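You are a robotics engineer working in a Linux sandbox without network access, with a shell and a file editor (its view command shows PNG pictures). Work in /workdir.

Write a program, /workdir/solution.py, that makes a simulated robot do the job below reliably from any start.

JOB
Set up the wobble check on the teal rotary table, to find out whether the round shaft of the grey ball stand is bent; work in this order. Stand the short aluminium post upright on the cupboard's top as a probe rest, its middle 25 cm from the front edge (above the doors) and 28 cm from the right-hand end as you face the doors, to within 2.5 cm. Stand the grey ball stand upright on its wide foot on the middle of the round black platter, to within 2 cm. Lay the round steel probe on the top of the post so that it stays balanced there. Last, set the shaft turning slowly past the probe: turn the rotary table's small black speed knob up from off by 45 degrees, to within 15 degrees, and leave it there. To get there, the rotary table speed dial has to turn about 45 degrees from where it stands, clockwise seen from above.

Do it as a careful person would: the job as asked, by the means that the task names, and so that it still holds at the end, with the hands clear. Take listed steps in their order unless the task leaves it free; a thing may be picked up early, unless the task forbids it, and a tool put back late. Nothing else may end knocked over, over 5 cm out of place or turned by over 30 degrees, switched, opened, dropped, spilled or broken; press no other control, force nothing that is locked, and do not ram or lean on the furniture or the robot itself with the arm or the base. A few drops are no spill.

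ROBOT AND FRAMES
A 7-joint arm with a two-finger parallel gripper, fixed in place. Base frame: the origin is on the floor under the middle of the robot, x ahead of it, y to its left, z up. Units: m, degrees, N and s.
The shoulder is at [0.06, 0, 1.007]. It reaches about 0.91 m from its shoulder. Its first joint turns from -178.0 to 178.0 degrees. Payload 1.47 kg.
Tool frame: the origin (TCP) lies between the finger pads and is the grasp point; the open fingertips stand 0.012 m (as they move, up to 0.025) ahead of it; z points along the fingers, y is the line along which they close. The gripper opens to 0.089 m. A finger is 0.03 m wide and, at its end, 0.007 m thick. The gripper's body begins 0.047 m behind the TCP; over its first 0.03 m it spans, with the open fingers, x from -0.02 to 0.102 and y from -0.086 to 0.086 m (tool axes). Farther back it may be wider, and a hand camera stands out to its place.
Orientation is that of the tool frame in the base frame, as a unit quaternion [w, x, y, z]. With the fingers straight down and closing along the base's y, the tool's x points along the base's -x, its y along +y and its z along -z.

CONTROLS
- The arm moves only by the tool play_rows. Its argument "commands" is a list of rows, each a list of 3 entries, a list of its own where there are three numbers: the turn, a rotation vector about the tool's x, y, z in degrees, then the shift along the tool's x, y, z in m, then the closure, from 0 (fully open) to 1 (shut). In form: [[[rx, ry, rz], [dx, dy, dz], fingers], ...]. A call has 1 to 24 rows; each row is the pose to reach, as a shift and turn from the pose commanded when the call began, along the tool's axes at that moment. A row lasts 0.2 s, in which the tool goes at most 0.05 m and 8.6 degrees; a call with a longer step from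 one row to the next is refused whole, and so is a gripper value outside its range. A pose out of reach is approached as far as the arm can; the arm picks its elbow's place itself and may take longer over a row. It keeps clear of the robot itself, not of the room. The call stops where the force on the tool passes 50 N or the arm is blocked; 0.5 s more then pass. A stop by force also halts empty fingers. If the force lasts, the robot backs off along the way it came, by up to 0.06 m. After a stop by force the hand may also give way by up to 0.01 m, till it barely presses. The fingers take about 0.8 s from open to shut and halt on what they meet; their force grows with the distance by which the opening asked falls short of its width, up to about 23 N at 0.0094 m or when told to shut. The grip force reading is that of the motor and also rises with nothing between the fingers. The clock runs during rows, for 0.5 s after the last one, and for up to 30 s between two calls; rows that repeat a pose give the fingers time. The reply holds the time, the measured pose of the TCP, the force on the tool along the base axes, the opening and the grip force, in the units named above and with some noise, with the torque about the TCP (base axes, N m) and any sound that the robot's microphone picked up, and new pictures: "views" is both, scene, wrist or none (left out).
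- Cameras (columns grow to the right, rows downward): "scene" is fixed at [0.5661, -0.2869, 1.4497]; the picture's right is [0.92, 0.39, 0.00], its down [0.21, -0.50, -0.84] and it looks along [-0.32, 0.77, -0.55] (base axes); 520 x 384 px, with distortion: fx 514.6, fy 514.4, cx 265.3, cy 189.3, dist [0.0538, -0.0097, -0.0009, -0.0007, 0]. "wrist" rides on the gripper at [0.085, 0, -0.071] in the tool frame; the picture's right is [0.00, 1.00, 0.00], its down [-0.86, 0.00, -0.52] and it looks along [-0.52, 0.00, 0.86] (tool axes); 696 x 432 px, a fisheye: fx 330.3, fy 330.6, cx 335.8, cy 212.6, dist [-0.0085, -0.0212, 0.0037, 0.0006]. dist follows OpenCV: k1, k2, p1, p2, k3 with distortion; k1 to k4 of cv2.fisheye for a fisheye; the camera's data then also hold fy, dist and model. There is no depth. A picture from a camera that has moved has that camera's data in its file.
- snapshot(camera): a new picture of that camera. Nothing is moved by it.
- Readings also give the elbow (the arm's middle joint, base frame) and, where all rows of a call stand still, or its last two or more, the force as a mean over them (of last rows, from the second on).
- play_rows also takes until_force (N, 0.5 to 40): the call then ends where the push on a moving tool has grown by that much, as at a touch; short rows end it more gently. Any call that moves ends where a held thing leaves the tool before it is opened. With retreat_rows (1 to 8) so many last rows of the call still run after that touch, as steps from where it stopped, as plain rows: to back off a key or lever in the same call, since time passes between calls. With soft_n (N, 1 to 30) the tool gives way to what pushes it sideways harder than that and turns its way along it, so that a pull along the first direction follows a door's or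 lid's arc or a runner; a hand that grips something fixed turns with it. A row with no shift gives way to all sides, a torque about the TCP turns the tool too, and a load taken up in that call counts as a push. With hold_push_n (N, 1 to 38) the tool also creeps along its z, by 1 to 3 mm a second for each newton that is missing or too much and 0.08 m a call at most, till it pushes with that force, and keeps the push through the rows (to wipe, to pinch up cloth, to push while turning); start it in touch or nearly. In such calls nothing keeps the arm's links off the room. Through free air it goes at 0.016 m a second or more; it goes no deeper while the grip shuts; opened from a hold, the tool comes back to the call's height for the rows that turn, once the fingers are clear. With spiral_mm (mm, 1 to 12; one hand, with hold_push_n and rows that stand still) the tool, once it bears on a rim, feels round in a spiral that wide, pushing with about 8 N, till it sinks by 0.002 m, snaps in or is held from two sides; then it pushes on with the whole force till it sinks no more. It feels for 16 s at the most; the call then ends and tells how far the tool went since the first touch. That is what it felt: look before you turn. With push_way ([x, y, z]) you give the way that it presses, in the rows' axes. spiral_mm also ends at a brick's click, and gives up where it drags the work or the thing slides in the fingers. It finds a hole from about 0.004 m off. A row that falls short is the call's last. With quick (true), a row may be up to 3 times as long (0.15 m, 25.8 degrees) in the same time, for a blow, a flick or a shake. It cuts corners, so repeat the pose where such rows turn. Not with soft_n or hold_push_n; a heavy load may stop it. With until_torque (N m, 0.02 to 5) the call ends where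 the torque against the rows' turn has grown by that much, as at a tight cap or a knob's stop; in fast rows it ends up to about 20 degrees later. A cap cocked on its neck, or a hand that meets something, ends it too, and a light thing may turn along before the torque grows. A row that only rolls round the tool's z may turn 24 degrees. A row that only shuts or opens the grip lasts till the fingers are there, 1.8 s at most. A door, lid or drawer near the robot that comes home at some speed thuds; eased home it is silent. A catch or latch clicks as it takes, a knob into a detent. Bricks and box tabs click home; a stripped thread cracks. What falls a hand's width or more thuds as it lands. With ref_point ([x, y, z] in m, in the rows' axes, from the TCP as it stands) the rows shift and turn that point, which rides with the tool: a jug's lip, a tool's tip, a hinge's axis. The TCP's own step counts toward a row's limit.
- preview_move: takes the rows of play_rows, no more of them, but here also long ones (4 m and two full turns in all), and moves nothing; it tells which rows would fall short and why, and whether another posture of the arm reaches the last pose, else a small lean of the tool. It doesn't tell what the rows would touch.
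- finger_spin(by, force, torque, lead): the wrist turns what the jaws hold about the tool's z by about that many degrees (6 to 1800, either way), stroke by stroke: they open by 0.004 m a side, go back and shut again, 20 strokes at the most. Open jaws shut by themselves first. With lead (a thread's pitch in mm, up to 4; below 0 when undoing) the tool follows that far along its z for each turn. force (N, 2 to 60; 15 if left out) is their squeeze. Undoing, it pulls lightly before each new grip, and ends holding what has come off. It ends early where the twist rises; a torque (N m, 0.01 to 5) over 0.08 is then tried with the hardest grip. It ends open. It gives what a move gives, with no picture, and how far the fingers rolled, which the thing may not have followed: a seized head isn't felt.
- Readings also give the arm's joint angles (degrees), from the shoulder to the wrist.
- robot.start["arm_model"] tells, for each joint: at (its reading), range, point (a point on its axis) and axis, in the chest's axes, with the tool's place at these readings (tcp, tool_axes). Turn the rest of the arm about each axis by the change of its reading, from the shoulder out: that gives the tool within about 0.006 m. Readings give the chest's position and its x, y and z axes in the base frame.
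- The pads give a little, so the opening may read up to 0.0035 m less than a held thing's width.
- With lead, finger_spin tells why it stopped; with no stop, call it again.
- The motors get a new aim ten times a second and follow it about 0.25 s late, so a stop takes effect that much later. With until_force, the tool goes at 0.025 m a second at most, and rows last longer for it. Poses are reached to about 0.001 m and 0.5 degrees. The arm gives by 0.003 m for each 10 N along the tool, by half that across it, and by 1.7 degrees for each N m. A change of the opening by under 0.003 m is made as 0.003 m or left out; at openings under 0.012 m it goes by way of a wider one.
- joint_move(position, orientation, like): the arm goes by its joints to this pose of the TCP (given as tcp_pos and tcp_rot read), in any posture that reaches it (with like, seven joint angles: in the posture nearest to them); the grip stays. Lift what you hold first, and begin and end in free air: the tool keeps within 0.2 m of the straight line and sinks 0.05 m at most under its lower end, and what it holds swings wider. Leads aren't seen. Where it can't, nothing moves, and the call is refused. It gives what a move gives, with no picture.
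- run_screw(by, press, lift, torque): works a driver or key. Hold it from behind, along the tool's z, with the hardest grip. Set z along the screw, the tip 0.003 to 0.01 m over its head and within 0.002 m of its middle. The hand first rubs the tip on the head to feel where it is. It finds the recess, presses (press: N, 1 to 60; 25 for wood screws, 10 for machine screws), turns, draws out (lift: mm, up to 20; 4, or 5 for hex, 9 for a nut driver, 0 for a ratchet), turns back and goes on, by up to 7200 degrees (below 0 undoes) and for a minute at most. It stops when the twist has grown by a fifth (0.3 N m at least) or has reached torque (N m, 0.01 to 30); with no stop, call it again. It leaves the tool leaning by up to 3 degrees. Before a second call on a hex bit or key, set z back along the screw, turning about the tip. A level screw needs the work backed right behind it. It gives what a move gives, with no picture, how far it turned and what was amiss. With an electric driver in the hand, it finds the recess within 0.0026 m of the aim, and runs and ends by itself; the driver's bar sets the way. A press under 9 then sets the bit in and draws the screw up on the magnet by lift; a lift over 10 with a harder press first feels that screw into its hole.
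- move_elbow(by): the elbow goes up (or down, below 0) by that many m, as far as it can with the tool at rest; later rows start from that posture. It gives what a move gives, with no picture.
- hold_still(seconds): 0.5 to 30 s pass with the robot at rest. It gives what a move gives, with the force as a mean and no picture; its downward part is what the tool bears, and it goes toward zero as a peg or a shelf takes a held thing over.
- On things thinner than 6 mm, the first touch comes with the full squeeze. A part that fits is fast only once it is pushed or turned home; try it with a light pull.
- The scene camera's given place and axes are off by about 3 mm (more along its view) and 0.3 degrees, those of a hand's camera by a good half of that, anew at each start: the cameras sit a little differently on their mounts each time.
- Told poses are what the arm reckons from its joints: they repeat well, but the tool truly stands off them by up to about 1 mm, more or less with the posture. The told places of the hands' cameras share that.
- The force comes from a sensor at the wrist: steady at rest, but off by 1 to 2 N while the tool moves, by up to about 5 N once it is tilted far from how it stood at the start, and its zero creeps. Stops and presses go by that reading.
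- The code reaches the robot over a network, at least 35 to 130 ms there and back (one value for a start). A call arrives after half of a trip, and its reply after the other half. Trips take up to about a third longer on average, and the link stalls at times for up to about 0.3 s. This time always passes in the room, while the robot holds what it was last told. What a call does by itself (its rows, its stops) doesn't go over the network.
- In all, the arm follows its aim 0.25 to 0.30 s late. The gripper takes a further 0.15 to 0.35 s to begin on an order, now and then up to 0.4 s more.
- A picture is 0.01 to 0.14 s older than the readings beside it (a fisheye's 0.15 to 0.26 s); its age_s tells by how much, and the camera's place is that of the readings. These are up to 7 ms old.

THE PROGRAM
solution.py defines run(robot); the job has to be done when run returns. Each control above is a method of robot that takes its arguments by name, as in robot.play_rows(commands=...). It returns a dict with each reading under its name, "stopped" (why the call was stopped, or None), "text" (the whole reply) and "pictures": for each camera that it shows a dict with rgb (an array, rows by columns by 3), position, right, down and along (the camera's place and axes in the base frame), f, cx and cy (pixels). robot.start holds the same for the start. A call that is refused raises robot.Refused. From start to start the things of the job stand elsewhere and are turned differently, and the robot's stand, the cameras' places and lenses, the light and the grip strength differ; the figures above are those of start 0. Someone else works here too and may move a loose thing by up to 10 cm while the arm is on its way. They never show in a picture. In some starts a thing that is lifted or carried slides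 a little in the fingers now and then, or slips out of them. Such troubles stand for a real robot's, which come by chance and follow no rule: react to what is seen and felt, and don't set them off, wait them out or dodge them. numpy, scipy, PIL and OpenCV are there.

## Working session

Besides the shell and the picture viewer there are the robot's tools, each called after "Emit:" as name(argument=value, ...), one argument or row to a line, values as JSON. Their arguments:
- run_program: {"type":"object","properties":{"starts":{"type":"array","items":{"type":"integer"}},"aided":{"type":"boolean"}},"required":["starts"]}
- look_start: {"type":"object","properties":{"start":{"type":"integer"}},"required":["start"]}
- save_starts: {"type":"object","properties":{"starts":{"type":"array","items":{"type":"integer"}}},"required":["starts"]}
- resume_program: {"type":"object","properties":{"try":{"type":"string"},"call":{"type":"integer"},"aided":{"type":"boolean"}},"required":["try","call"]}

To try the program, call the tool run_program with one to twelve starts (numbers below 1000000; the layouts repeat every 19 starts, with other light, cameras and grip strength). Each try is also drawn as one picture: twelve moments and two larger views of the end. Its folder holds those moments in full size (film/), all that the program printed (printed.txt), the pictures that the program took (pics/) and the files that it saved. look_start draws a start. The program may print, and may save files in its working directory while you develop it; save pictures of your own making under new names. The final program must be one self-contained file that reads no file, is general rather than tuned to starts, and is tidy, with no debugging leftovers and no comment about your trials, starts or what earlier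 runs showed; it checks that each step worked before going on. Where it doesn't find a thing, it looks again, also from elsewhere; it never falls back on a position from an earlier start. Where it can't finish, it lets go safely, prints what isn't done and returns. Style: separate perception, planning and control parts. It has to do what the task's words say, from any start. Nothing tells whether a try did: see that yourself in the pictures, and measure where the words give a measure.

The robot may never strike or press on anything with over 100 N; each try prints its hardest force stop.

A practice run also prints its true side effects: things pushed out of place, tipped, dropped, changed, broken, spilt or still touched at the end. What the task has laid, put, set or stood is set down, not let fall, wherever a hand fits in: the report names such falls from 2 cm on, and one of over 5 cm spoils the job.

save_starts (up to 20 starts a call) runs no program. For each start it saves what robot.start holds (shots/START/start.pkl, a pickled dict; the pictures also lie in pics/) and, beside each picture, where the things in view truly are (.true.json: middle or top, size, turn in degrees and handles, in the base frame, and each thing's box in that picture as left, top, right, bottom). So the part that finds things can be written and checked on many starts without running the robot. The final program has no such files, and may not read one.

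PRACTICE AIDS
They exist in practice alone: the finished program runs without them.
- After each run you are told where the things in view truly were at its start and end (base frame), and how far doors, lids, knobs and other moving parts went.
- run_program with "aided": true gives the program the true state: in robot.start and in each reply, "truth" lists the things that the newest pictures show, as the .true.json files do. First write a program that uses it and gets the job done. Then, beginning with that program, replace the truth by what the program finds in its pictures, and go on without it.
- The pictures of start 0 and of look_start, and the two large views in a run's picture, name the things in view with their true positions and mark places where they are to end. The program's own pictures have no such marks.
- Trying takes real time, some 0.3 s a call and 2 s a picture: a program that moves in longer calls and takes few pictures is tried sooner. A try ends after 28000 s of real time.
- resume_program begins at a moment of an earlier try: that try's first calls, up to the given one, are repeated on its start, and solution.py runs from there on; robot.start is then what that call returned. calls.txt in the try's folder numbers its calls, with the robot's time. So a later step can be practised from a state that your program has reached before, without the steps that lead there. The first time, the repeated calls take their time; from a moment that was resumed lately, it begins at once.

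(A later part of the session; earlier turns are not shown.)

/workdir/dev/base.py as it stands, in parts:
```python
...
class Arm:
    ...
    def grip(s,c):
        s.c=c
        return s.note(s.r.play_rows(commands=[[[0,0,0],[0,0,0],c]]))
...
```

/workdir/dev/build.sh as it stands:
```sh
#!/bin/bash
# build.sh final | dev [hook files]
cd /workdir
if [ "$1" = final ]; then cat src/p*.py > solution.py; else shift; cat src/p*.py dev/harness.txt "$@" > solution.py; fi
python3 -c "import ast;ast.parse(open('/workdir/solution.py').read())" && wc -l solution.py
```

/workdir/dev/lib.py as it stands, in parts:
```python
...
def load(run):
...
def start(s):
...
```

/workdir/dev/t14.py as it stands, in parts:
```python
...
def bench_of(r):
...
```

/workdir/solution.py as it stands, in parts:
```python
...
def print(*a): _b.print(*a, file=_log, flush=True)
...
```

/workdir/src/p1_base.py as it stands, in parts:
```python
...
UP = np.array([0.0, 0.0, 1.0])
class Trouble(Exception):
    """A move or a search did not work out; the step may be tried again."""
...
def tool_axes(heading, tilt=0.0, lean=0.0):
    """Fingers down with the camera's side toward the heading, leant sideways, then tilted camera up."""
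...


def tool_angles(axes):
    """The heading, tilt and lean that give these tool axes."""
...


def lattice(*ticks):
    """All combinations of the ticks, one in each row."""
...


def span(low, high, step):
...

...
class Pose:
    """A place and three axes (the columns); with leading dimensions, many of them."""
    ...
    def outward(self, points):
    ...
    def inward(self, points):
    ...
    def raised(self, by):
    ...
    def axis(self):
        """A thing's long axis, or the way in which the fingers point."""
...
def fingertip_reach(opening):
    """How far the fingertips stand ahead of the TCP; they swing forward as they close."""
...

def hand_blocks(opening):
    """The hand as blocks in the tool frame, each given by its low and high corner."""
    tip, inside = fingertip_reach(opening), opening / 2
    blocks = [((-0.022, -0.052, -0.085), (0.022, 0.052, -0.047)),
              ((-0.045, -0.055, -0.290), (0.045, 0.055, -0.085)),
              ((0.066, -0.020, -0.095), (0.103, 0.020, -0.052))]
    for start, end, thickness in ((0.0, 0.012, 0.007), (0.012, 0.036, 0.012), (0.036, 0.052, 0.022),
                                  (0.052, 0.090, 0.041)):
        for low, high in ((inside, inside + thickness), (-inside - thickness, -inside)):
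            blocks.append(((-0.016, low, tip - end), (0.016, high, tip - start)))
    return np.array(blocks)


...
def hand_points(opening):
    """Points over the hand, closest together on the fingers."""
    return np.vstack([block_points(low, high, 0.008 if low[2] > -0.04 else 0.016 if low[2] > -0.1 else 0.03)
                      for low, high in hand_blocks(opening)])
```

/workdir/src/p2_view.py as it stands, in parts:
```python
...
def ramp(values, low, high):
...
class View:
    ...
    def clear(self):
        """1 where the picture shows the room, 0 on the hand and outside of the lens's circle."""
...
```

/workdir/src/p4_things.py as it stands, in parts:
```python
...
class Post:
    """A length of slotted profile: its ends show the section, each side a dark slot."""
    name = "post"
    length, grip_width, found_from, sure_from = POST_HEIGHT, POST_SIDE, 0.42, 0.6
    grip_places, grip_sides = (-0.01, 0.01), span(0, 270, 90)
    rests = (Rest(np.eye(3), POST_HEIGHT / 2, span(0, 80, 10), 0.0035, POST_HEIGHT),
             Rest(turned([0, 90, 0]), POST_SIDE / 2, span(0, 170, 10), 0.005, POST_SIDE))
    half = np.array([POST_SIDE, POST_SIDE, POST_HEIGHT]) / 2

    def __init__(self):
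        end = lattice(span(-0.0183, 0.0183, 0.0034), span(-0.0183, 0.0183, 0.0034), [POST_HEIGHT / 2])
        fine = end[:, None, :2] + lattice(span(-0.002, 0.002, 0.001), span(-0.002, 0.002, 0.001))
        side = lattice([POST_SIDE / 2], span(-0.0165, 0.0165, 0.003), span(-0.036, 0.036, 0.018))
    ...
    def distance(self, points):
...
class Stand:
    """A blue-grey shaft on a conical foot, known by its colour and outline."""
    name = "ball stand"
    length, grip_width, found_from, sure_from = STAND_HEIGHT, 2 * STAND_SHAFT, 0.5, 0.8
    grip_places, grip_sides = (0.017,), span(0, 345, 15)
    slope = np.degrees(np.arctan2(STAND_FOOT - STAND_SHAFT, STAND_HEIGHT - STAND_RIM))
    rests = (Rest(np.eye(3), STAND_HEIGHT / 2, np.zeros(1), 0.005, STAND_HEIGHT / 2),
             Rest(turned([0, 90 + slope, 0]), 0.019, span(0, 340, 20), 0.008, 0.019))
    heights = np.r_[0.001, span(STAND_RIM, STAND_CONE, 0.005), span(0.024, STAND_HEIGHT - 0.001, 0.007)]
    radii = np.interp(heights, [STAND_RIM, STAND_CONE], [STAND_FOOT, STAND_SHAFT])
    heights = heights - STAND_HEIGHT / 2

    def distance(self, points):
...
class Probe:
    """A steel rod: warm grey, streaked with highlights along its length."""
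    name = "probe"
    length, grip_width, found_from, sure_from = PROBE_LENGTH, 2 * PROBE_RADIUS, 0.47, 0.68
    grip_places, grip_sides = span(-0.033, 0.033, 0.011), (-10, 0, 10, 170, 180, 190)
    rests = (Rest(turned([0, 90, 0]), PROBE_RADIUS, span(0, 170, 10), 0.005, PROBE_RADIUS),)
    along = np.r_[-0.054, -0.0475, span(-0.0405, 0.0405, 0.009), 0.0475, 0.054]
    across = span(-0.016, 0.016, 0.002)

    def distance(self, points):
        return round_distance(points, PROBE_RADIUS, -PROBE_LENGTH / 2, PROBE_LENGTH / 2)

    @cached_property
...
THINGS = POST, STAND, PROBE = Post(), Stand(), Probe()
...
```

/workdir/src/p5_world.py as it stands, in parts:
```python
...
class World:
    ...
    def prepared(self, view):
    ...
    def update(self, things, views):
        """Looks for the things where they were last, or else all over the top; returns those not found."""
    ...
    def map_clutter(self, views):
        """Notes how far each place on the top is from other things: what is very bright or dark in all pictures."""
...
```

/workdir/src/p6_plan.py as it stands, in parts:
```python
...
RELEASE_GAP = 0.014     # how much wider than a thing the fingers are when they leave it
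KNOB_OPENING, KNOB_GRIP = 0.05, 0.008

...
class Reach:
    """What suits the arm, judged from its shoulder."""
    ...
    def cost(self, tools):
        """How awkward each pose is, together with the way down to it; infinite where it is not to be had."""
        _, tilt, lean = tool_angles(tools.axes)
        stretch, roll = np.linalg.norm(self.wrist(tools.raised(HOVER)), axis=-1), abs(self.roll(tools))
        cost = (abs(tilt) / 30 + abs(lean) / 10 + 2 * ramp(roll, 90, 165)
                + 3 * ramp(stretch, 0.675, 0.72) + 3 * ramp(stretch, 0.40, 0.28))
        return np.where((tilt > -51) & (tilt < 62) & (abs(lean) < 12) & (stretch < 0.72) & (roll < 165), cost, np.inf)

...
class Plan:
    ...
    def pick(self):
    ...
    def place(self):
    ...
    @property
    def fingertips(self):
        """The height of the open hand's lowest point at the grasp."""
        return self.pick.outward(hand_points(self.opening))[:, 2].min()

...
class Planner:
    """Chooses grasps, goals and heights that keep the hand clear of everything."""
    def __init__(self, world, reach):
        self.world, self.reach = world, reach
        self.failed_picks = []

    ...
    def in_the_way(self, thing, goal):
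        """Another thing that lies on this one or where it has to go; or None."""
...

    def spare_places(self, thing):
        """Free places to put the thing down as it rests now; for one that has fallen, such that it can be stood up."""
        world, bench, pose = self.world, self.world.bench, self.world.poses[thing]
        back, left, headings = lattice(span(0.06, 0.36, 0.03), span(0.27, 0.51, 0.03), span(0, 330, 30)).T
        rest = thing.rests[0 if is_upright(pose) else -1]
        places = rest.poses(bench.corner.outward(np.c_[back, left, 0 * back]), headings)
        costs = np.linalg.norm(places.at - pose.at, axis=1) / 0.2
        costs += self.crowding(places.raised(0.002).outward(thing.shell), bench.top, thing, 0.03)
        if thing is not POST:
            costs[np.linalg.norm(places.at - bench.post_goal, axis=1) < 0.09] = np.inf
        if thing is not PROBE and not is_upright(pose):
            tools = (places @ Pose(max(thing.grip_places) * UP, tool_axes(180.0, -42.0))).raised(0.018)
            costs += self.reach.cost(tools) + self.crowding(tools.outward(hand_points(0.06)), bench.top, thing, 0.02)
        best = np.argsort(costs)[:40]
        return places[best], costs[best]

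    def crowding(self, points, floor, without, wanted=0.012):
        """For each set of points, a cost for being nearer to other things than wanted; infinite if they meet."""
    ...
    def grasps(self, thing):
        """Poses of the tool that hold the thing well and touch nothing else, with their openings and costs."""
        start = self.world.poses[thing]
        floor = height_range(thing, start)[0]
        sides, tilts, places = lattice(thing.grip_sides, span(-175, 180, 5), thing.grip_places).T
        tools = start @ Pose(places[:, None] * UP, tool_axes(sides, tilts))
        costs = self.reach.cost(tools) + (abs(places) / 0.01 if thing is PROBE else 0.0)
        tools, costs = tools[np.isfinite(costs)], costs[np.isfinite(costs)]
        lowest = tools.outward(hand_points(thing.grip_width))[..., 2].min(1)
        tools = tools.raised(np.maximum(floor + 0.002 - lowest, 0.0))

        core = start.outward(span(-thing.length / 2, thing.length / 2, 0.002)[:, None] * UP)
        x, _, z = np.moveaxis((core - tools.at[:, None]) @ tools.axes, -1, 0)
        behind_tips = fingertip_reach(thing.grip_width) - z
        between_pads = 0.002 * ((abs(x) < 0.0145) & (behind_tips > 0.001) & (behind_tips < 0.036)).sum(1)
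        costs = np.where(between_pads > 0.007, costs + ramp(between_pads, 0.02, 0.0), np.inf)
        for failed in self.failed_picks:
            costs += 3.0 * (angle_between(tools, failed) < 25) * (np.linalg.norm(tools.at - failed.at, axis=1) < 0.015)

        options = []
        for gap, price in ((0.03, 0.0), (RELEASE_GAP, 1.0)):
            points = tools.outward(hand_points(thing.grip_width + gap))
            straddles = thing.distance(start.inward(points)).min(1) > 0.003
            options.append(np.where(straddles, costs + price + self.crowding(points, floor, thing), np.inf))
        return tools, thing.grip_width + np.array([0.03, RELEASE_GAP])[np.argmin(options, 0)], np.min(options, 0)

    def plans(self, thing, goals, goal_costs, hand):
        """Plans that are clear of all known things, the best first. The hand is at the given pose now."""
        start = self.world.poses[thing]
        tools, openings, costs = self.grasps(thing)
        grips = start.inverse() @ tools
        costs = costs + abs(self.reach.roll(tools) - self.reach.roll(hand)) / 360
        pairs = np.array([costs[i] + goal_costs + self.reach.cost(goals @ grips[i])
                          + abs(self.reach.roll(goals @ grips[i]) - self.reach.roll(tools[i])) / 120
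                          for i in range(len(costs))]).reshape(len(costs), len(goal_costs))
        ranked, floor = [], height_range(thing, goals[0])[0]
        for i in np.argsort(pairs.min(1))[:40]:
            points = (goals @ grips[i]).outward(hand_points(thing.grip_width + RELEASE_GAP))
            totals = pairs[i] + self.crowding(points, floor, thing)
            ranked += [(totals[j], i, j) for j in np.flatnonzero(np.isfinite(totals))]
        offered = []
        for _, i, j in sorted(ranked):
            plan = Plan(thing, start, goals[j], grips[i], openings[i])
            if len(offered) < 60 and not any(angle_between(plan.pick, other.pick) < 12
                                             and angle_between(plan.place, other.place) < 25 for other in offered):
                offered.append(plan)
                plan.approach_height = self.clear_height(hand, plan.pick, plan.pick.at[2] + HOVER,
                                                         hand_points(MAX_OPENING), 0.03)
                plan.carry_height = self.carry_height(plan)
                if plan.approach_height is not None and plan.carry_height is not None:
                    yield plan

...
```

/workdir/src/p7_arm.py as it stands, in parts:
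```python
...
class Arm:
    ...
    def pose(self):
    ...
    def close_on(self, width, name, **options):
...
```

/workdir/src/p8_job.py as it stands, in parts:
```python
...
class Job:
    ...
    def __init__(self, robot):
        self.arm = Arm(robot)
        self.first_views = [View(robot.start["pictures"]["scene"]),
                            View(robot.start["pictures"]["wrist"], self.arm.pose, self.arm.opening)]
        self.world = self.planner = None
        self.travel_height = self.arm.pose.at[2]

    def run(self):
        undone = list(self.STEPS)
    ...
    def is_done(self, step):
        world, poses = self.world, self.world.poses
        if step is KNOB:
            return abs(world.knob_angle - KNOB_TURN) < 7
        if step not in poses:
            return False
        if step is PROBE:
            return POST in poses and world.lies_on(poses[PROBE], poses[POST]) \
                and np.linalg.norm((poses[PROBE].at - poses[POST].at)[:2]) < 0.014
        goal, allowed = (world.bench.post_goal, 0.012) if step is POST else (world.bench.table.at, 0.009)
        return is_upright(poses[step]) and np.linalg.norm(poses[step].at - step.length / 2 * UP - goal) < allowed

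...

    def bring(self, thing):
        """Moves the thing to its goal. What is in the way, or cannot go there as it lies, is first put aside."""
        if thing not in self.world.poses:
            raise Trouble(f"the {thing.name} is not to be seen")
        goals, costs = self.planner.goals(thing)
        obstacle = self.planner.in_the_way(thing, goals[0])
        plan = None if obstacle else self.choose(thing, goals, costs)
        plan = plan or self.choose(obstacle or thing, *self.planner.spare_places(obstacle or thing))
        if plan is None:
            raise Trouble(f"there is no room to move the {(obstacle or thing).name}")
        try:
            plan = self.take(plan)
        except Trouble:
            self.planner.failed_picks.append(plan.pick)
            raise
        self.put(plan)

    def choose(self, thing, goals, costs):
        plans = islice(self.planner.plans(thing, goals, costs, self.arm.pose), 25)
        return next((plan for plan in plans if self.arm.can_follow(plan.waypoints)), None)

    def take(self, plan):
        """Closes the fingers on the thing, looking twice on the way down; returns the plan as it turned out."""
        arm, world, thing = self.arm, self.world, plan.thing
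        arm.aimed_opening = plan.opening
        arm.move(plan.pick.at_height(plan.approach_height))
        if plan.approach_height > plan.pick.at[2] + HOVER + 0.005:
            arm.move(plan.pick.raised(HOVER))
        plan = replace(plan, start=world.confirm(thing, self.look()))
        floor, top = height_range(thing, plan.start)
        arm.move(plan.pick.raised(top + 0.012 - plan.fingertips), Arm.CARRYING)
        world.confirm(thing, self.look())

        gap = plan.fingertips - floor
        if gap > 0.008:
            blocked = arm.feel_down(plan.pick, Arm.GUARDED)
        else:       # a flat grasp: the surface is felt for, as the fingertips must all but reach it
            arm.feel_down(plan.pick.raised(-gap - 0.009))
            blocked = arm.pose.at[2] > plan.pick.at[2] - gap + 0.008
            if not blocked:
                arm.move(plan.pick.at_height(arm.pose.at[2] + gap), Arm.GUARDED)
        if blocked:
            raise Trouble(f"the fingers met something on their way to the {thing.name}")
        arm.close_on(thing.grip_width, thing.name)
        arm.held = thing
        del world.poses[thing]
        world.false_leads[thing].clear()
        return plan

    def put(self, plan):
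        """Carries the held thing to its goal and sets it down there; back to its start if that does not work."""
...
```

View /workdir/dev/a.png

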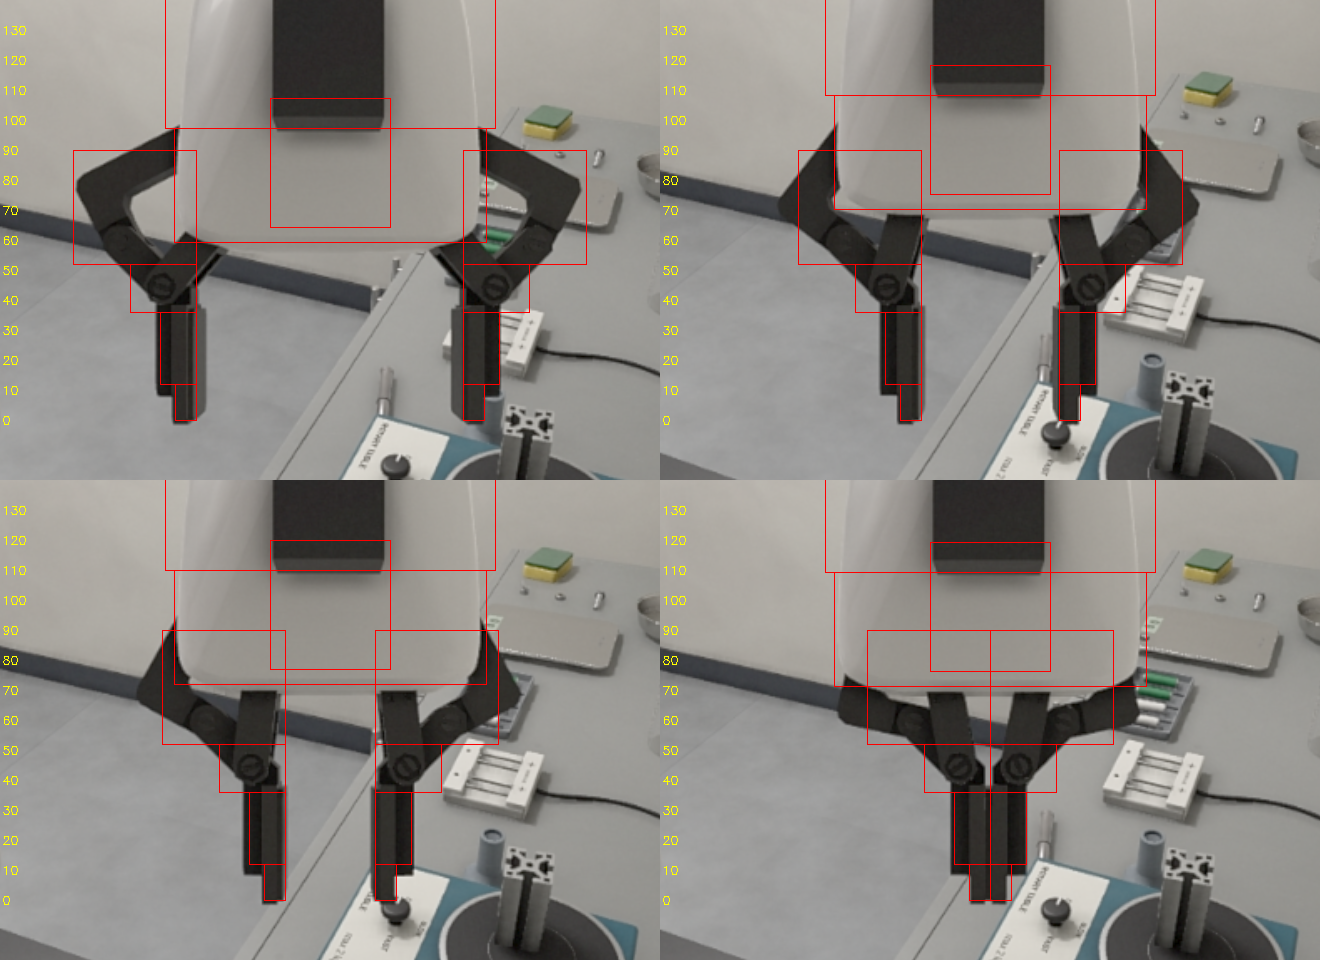

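```bash
cd /workdir; python3 - <<'E'
def sub(p,a,b):
    s=open(p).read(); assert a in s,(p,a); open(p,'w').write(s.replace(a,b))
p='src/p1_base.py'
sub(p,'''    for start, end, thickness in ((0.0, 0.012, 0.007), (0.012, 0.036, 0.012), (0.036, 0.052, 0.022),
                                  (0.052, 0.090, 0.041)):
''','''    for start, end, thickness in ((0.0, 0.009, 0.007), (0.009, 0.038, 0.013), (0.038, 0.049, 0.017),
                                  (0.049, 0.056, 0.026), (0.056, 0.061, 0.037), (0.061, 0.095, 0.051 - opening / 9)):
''')
sub(p,"0.008 if low[2] > -0.04 else 0.016 if low[2] > -0.1 else 0.03)","0.008 if low[2] > -0.03 else 0.016 if low[2] > -0.1 else 0.03)")
p='src/p4_things.py'
sub(p,"grip_places, grip_sides = (-0.01, 0.01), span(0, 270, 90)","grip_places, grip_sides = {-0.01: 0.0, 0.01: 0.0, -0.028: 2.0, 0.028: 2.0}, span(0, 270, 90)")
sub(p,"grip_places, grip_sides = (0.017,), span(0, 345, 15)","grip_places, grip_sides = {0.017: 0.0, 0.005: 1.0, 0.028: 1.5}, span(0, 350, 10)")
sub(p,"grip_places, grip_sides = span(-0.033, 0.033, 0.011), (-10, 0, 10, 170, 180, 190)","grip_places = {place: abs(place) / 0.01 for place in span(-0.042, 0.042, 0.0105)}\n    grip_sides = (-10, 0, 10, 170, 180, 190)")
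p='src/p6_plan.py'
sub(p,"(abs(lean) < 12)","(abs(lean) < 22)")
sub(p,"Pose(max(thing.grip_places) * UP, tool_axes(180.0, -42.0))","Pose(0.015 * UP, tool_axes(180.0, -42.0))")
s=open(p).read()
a=s.index("        sides, tilts, places = lattice(thing.grip_sides"); b=s.index("    def plans(self")
s=s[:a]+'''        sides, tilts, places, backs = lattice(thing.grip_sides, span(-175, 180, 5), list(thing.grip_places),
                                              (0.0, 0.017)).T
        tools = start @ Pose(places[:, None] * UP, tool_axes(sides, tilts)) @ Pose(-backs[:, None] * UP, np.eye(3))
        costs = self.reach.cost(tools) + [thing.grip_places[place] for place in places] + 1.5 * (backs > 0)
        best = np.argsort(costs)[:min(1500, np.isfinite(costs).sum())]
        tools, costs = tools[best], costs[best]
        lowest = tools.outward(hand_points(thing.grip_width))[..., 2].min(1)
        tools = tools.raised(np.maximum(floor + 0.002 - lowest, 0.0))

        core = start.outward(span(-thing.length / 2, thing.length / 2, 0.002)[:, None] * UP)
        x, _, z = np.moveaxis((core - tools.at[:, None]) @ tools.axes, -1, 0)
        behind_tips = fingertip_reach(thing.grip_width) - z
        between_pads = 0.002 * ((abs(x) < 0.0145) & (behind_tips > 0.001) & (behind_tips < 0.036)).sum(1)
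        tools, costs = tools[between_pads > 0.007], (costs + ramp(between_pads, 0.02, 0.0))[between_pads > 0.007]

        options = []
        for gap, price in GRASP_GAPS.items():
            points = tools.outward(hand_points(thing.grip_width + gap))
            straddles = thing.distance(start.inward(points)).min(1) > 0.003
            total = costs + price + self.crowding(points, floor, thing)
            for tips in self.failed_tips:
                apart = np.linalg.norm(fingertips(tools, thing.grip_width + gap)[:, :, None, :2] - tips[:, :2], axis=-1)
                total += 3.0 * ramp(apart.min(-1), 0.016, 0.0).sum(-1)
            options.append(np.where(straddles, total, np.inf))
        costs, openings = np.min(options, 0), thing.grip_width + np.array(list(GRASP_GAPS))[np.argmin(options, 0)]
        return tools[np.isfinite(costs)], openings[np.isfinite(costs)], costs[np.isfinite(costs)]

'''+s[b:]
s=s.replace("KNOB_OPENING, KNOB_GRIP =","GRASP_GAPS = {0.03: 0.0, RELEASE_GAP: 1.0, 0.009: 2.5}      # and when they come to it, with a cost for each\nKNOB_OPENING, KNOB_GRIP =")
s=s.replace("self.failed_picks = []","self.failed_tips = []       # where the fingertips were in grasps that did not work")
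s=s.replace("def fingertips(self):","def lowest(self):")
open(p,'w').write(s)
sub('src/p1_base.py','def hand_blocks(opening):','''def fingertips(tool, opening):
    """The middles of the two fingertips."""
    return tool.outward(lattice([0.0], [-opening / 2 - 0.0035, opening / 2 + 0.0035], [fingertip_reach(opening)]))


def hand_blocks(opening):''')
p='src/p8_job.py'
s=open(p).read()
s=s.replace("plan.fingertips","plan.lowest")
a=s.index("    def bring(self"); b=s.index("    def choose(self")
s=s[:a]+'''    def bring(self, thing):
        """Moves the thing to its goal. Where that cannot be done, it or another thing is first put aside."""
        if thing not in self.world.poses:
            raise Trouble(f"the {thing.name} is not to be seen")
        goals, costs = self.planner.goals(thing)
        obstacle = self.planner.in_the_way(thing, goals[0])
        plan = None if obstacle else self.choose(thing, goals, costs)
        if plan:
            self.put(self.take(plan))
            self.set_down.add(thing)
            return
        for aside in self.planner.crowd_around(obstacle or thing):
            plan = self.choose(aside, *self.planner.spare_places(aside))
            if plan:
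                self.put(self.take(plan))
                return
        raise Trouble(f"there is no room to move the {(obstacle or thing).name}")

'''+s[b:]
s=s.replace('''        if blocked:
            raise Trouble(f"the fingers met something on their way to the {thing.name}")
        arm.close_on(thing.grip_width, thing.name)
        arm.held = thing
        del world.poses[thing]
        world.false_leads[thing].clear()
''','''        self.planner.failed_tips.append(fingertips(plan.pick, plan.opening))
        if blocked:
            raise Trouble(f"the fingers met something on their way to the {thing.name}")
        arm.close_on(thing.grip_width, thing.name)
        arm.held = thing
        del world.poses[thing]
        world.false_leads[thing].clear()
        self.planner.failed_tips.clear()
        self.set_down -= set(THINGS[THINGS.index(thing):])
''')
s=s.replace("        if step not in poses:\n            return False","        if step not in poses or step not in self.set_down:\n            return False")
s=s.replace("(world.bench.post_goal, 0.012) if step is POST else (world.bench.table.at, 0.009)","(world.bench.post_goal, 0.016) if step is POST else (world.bench.table.at, 0.013)")
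s=s.replace("        self.travel_height = self.arm.pose.at[2]\n","        self.travel_height = self.arm.pose.at[2]\n        self.set_down = set()       # the things that the hand has set down at their goals, each after those before it\n")
open(p,'w').write(s)
sub('src/p6_plan.py','    def spare_places(self','''    def crowd_around(self, thing):
        """The thing itself, then the things near it that come later in the job, the nearest first."""
        poses = self.world.poses
        apart = {other: np.linalg.norm(pose.at - poses[thing].at) for other, pose in poses.items()
                 if THINGS.index(other) >= THINGS.index(thing)}
        return [other for other in sorted(apart, key=apart.get) if apart[other] < 0.11]

    def spare_places(self''')
E
cat > dev/t20.py <<'E'
import sys,time; sys.path.insert(0,'/workdir/dev')
from lib import *
from t14 import bench_of
def setup(r,i):
    L=load(r); W=bench_of(r); V=[W.prepared(L[i]['v']),W.prepared(L[i+1]['v'])]
    W.update(THINGS,V); W.map_clutter(V)
    P=Planner(W,Reach(np.array([0.06,0,1.007]))); return L,W,P,Pose(L[i+1]['p'],L[i+1]['R'])
def show(P,thing,goals,costs,hand,n=3):
    t=time.time()
    for pl in islice(P.plans(thing,goals,costs,hand),n):
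        print('  pick',pl.pick.at.round(3),tool_angles(pl.pick.axes).round(),'w',round(pl.opening,3),'grip',pl.grip.at.round(3),'place',pl.place.at.round(3),tool_angles(pl.place.axes).round(),'h',round(pl.carry_height,3))
    print('  time',round(time.time()-t,1))
if __name__=='__main__':
  for a in sys.argv[1:]:
    r,i,k=a.split(':'); L,W,P,hand=setup(r,int(i)); th=THINGS[int(k)]
    print(r,{t.name:(p.at.round(3).tolist(),p.axis.round(2).tolist()) for t,p in W.poses.items()})
    show(P,th,*P.goals(th),hand); show(P,th,*P.spare_places(th),hand)
E
grep SNAP runs/009_start23/log.txt | sed -n '12,16p' | cut -c1-160; python3 dev/t20.py 009_start25:18:1 009_start23:16:1 008_start7:2:0 008_start7:2:1 008_start7:2:2
```

```text
47 SNAP 11 view<views_from<survey  P[0.528,0.351,0.86]/-90/0 S[0.456,0.362,0.851]/-107/0 R[0.358,0.389,0.828]/44/0
50 SNAP 12 view<look<take<bring  P[0.528,0.351,0.86]/-90/0 S[0.456,0.362,0.851]/-107/0 R[0.358,0.389,0.828]/44/0
52 SNAP 13 view<look<take<bring  P[0.528,0.351,0.86]/-90/0 S[0.456,0.362,0.851]/-107/0 R[0.358,0.389,0.828]/44/0
62 SNAP 14 view<views_from<survey  P[0.529,0.351,0.86]/-89/0 S[0.377,0.342,0.839]/-104/103 R[0.323,0.426,0.828]/43/3
64 SNAP 15 view<views_from<survey  P[0.529,0.351,0.86]/-89/0 S[0.377,0.342,0.839]/-104/103 R[0.323,0.426,0.828]/43/3
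009_start25 {'post': ([0.526, 0.351, 0.859], [0.0, 0.0, 1.0]), 'ball stand': ([0.501, 0.465, 0.838], [-0.07, 0.97, -0.23]), 'probe': ([0.353, 0.413, 0.827], [1.0, -0.07, 0.0])}
  time 1.2
  pick [0.5   0.47  0.847] [94.  2.  0.] w 0.054 grip [-0.009  0.     0.003] place [0.512 0.463 0.847] [150.   2.   0.] h 0.889
  pick [0.5   0.47  0.847] [94.  2.  0.] w 0.054 grip [-0.009  0.     0.003] place [0.332 0.521 0.847] [-180.    2.    0.] h 0.889
  pick [0.5   0.47  0.851] [ 97.  -9. -10.] w 0.054 grip [-0.014  0.     0.002] place [0.632 0.432 0.851] [152.  -9. -10.] h 0.893
  time 1.5
009_start23 {'post': ([0.53, 0.351, 0.86], [0.0, 0.0, 1.0]), 'ball stand': ([0.378, 0.342, 0.839], [0.96, -0.15, -0.23]), 'probe': ([0.325, 0.427, 0.828], [0.71, 0.71, 0.0])}
  time 1.7
  pick [0.394 0.342 0.852] [ -7.   1. -10.] w 0.033 grip [-0.016  0.003  0.013] place [0.352 0.376 0.852] [152.   1. -10.] h 0.954
  pick [0.382 0.344 0.855] [173.  -1.  10.] w 0.033 grip [-0.016  0.003  0.001] place [0.393 0.397 0.855] [ 2. -1. 10.] h 0.927
  pick [0.394 0.342 0.852] [173.  -1.  10.] w 0.033 grip [-0.016  0.003  0.013] place [0.352 0.376 0.852] [-28.  -1.  10.] h 0.934
  time 2.2
008_start7 {'post': ([0.579, 0.228, 0.924], [0.0, 0.0, 1.0]), 'ball stand': ([0.493, 0.422, 0.85], [0.0, 0.0, 1.0]), 'probe': ([0.399, 0.403, 0.828], [-0.22, 0.98, 0.0])}
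  pick [0.579 0.228 0.934] [112.   0.  -0.] w 0.07 grip [0.   0.   0.01] place [0.525 0.351 0.87 ] [90.  0. -0.] h 0.976
  pick [0.579 0.228 0.934] [112.   0.  -0.] w 0.07 grip [0.   0.   0.01] place [0.525 0.351 0.87 ] [120.   0.  -0.] h 0.976
  pick [0.579 0.228 0.934] [112. -15.  -0.] w 0.07 grip [0.   0.   0.01] place [0.525 0.351 0.87 ] [ 90. -15.  -0.] h 0.976
  time 0.9
  pick [0.579 0.228 0.934] [112.   0.  -0.] w 0.07 grip [0.   0.   0.01] place [0.575 0.371 0.87 ] [120.   0.  -0.] h 0.976
  pick [0.579 0.228 0.934] [112.   0.  -0.] w 0.07 grip [0.   0.   0.01] place [0.575 0.371 0.87 ] [90.  0. -0.] h 0.976
  pick [0.579 0.228 0.934] [112.   0.  -0.] w 0.07 grip [0.   0.   0.01] place [0.575 0.371 0.87 ] [60.  0. -0.] h 0.976
  time 0.8
008_start7 {'post': ([0.579, 0.228, 0.924], [0.0, 0.0, 1.0]), 'ball stand': ([0.493, 0.422, 0.85], [0.0, 0.0, 1.0]), 'probe': ([0.399, 0.403, 0.828], [-0.22, 0.98, 0.0])}
  pick [0.493 0.422 0.868] [30.  0. -0.] w 0.054 grip [0.    0.    0.017] place [0.524 0.221 0.932] [15.  0. -0.] h 1.054
  pick [0.493 0.422 0.868] [50.  0. -0.] w 0.054 grip [0.    0.    0.017] place [0.524 0.221 0.932] [20.  0. -0.] h 1.054
  pick [0.493 0.422 0.868] [70.  0. -0.] w 0.054 grip [0.    0.    0.017] place [0.524 0.221 0.932] [25.  0. -0.] h 1.054
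  time 2.3
  pick [0.493 0.422 0.868] [120.   0.  -0.] w 0.054 grip [0.    0.    0.017] place [0.485 0.431 0.868] [120.   0.  -0.] h 0.91
  pick [0.493 0.422 0.868] [100.   0.  -0.] w 0.054 grip [0.    0.    0.017] place [0.485 0.431 0.868] [100.   0.  -0.] h 0.91
  pick [0.493 0.422 0.868] [80.  0. -0.] w 0.054 grip [0.    0.    0.017] place [0.485 0.431 0.868] [80.  0. -0.] h 0.91
  time 2.4
008_start7 {'post': ([0.579, 0.228, 0.924], [0.0, 0.0, 1.0]), 'ball stand': ([0.493, 0.422, 0.85], [0.0, 0.0, 1.0]), 'probe': ([0.399, 0.403, 0.828], [-0.22, 0.98, 0.0])}
  pick [0.399 0.403 0.846] [103.   0.  -0.] w 0.046 grip [-0.019  0.     0.   ] place [0.579 0.228 0.99 ] [90.  0. -0.] h 1.012
  pick [0.399 0.403 0.85 ] [103.  15.  -0.] w 0.046 grip [-0.022  0.     0.   ] place [0.579 0.228 0.994] [90. 15. -0.] h 1.006
  pick [0.399 0.403 0.846] [103.   0.  -0.] w 0.046 grip [-0.019  0.     0.   ] place [0.579 0.228 0.99 ] [60.  0. -0.] h 1.012
  time 1.4
  pick [0.399 0.403 0.846] [103.   0.  -0.] w 0.046 grip [-0.019  0.     0.   ] place [0.395 0.401 0.846] [90.  0. -0.] h 0.888
  pick [0.399 0.403 0.846] [103.   0.  -0.] w 0.046 grip [-0.019  0.     0.   ] place [0.365 0.401 0.846] [120.   0.  -0.] h 0.888
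  pick [0.399 0.403 0.846] [103.   0.  -0.] w 0.046 grip [-0.019  0.     0.   ] place [0.395 0.401 0.846] [60.  0. -0.] h 0.888
  time 1.9
```

```bash
cd /workdir; python3 - <<'E'
s=open('dev/hook_drop.txt').read()
s=s.replace("_rng.uniform(*_RANGE)","_rng.uniform(*_RANGE[plan.thing.name])")
s=s.replace("if n < _DROPS[plan.thing.name]:","if n < _DROPS[plan.thing.name] and np.linalg.norm((plan.pick.at - place.at)[:2]) > 0.04 and abs(plan.start.axis[2] - goal.axis[2]) < 0.3 and any(np.linalg.norm((goal.at - g)[:2]) < 0.02 for g in (self.world.bench.post_goal, self.world.bench.table.at)):")
s=s[:s.index("_DROPS = ")]+"_DROPS = {'post': 1, 'ball stand': 1, 'probe': 1}; _RANGE = {'post': (0.3, 0.8), 'ball stand': (0.1, 0.6), 'probe': (0.65, 0.95)}\n"
open('dev/hook_drop.txt','w').write(s)
s=open('dev/harness.txt').read()
s=s.replace("""_b.print(' '.join(l.strip()[:70] for l in open('log.txt') if l[:1].isalpha()))""","""_b.print(' '.join(l.strip().replace('Trouble: the ', '')[:34] + ';' for l in open('log.txt') if l[:1].isalpha() and 'slipped' not in l)[:420], open('log.txt').read().count('slipped'), 'slips')""")
open('dev/harness.txt','w').write(s)
E
dev/build.sh dev dev/hook_drop.txt
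```

```text
1578 solution.py
```

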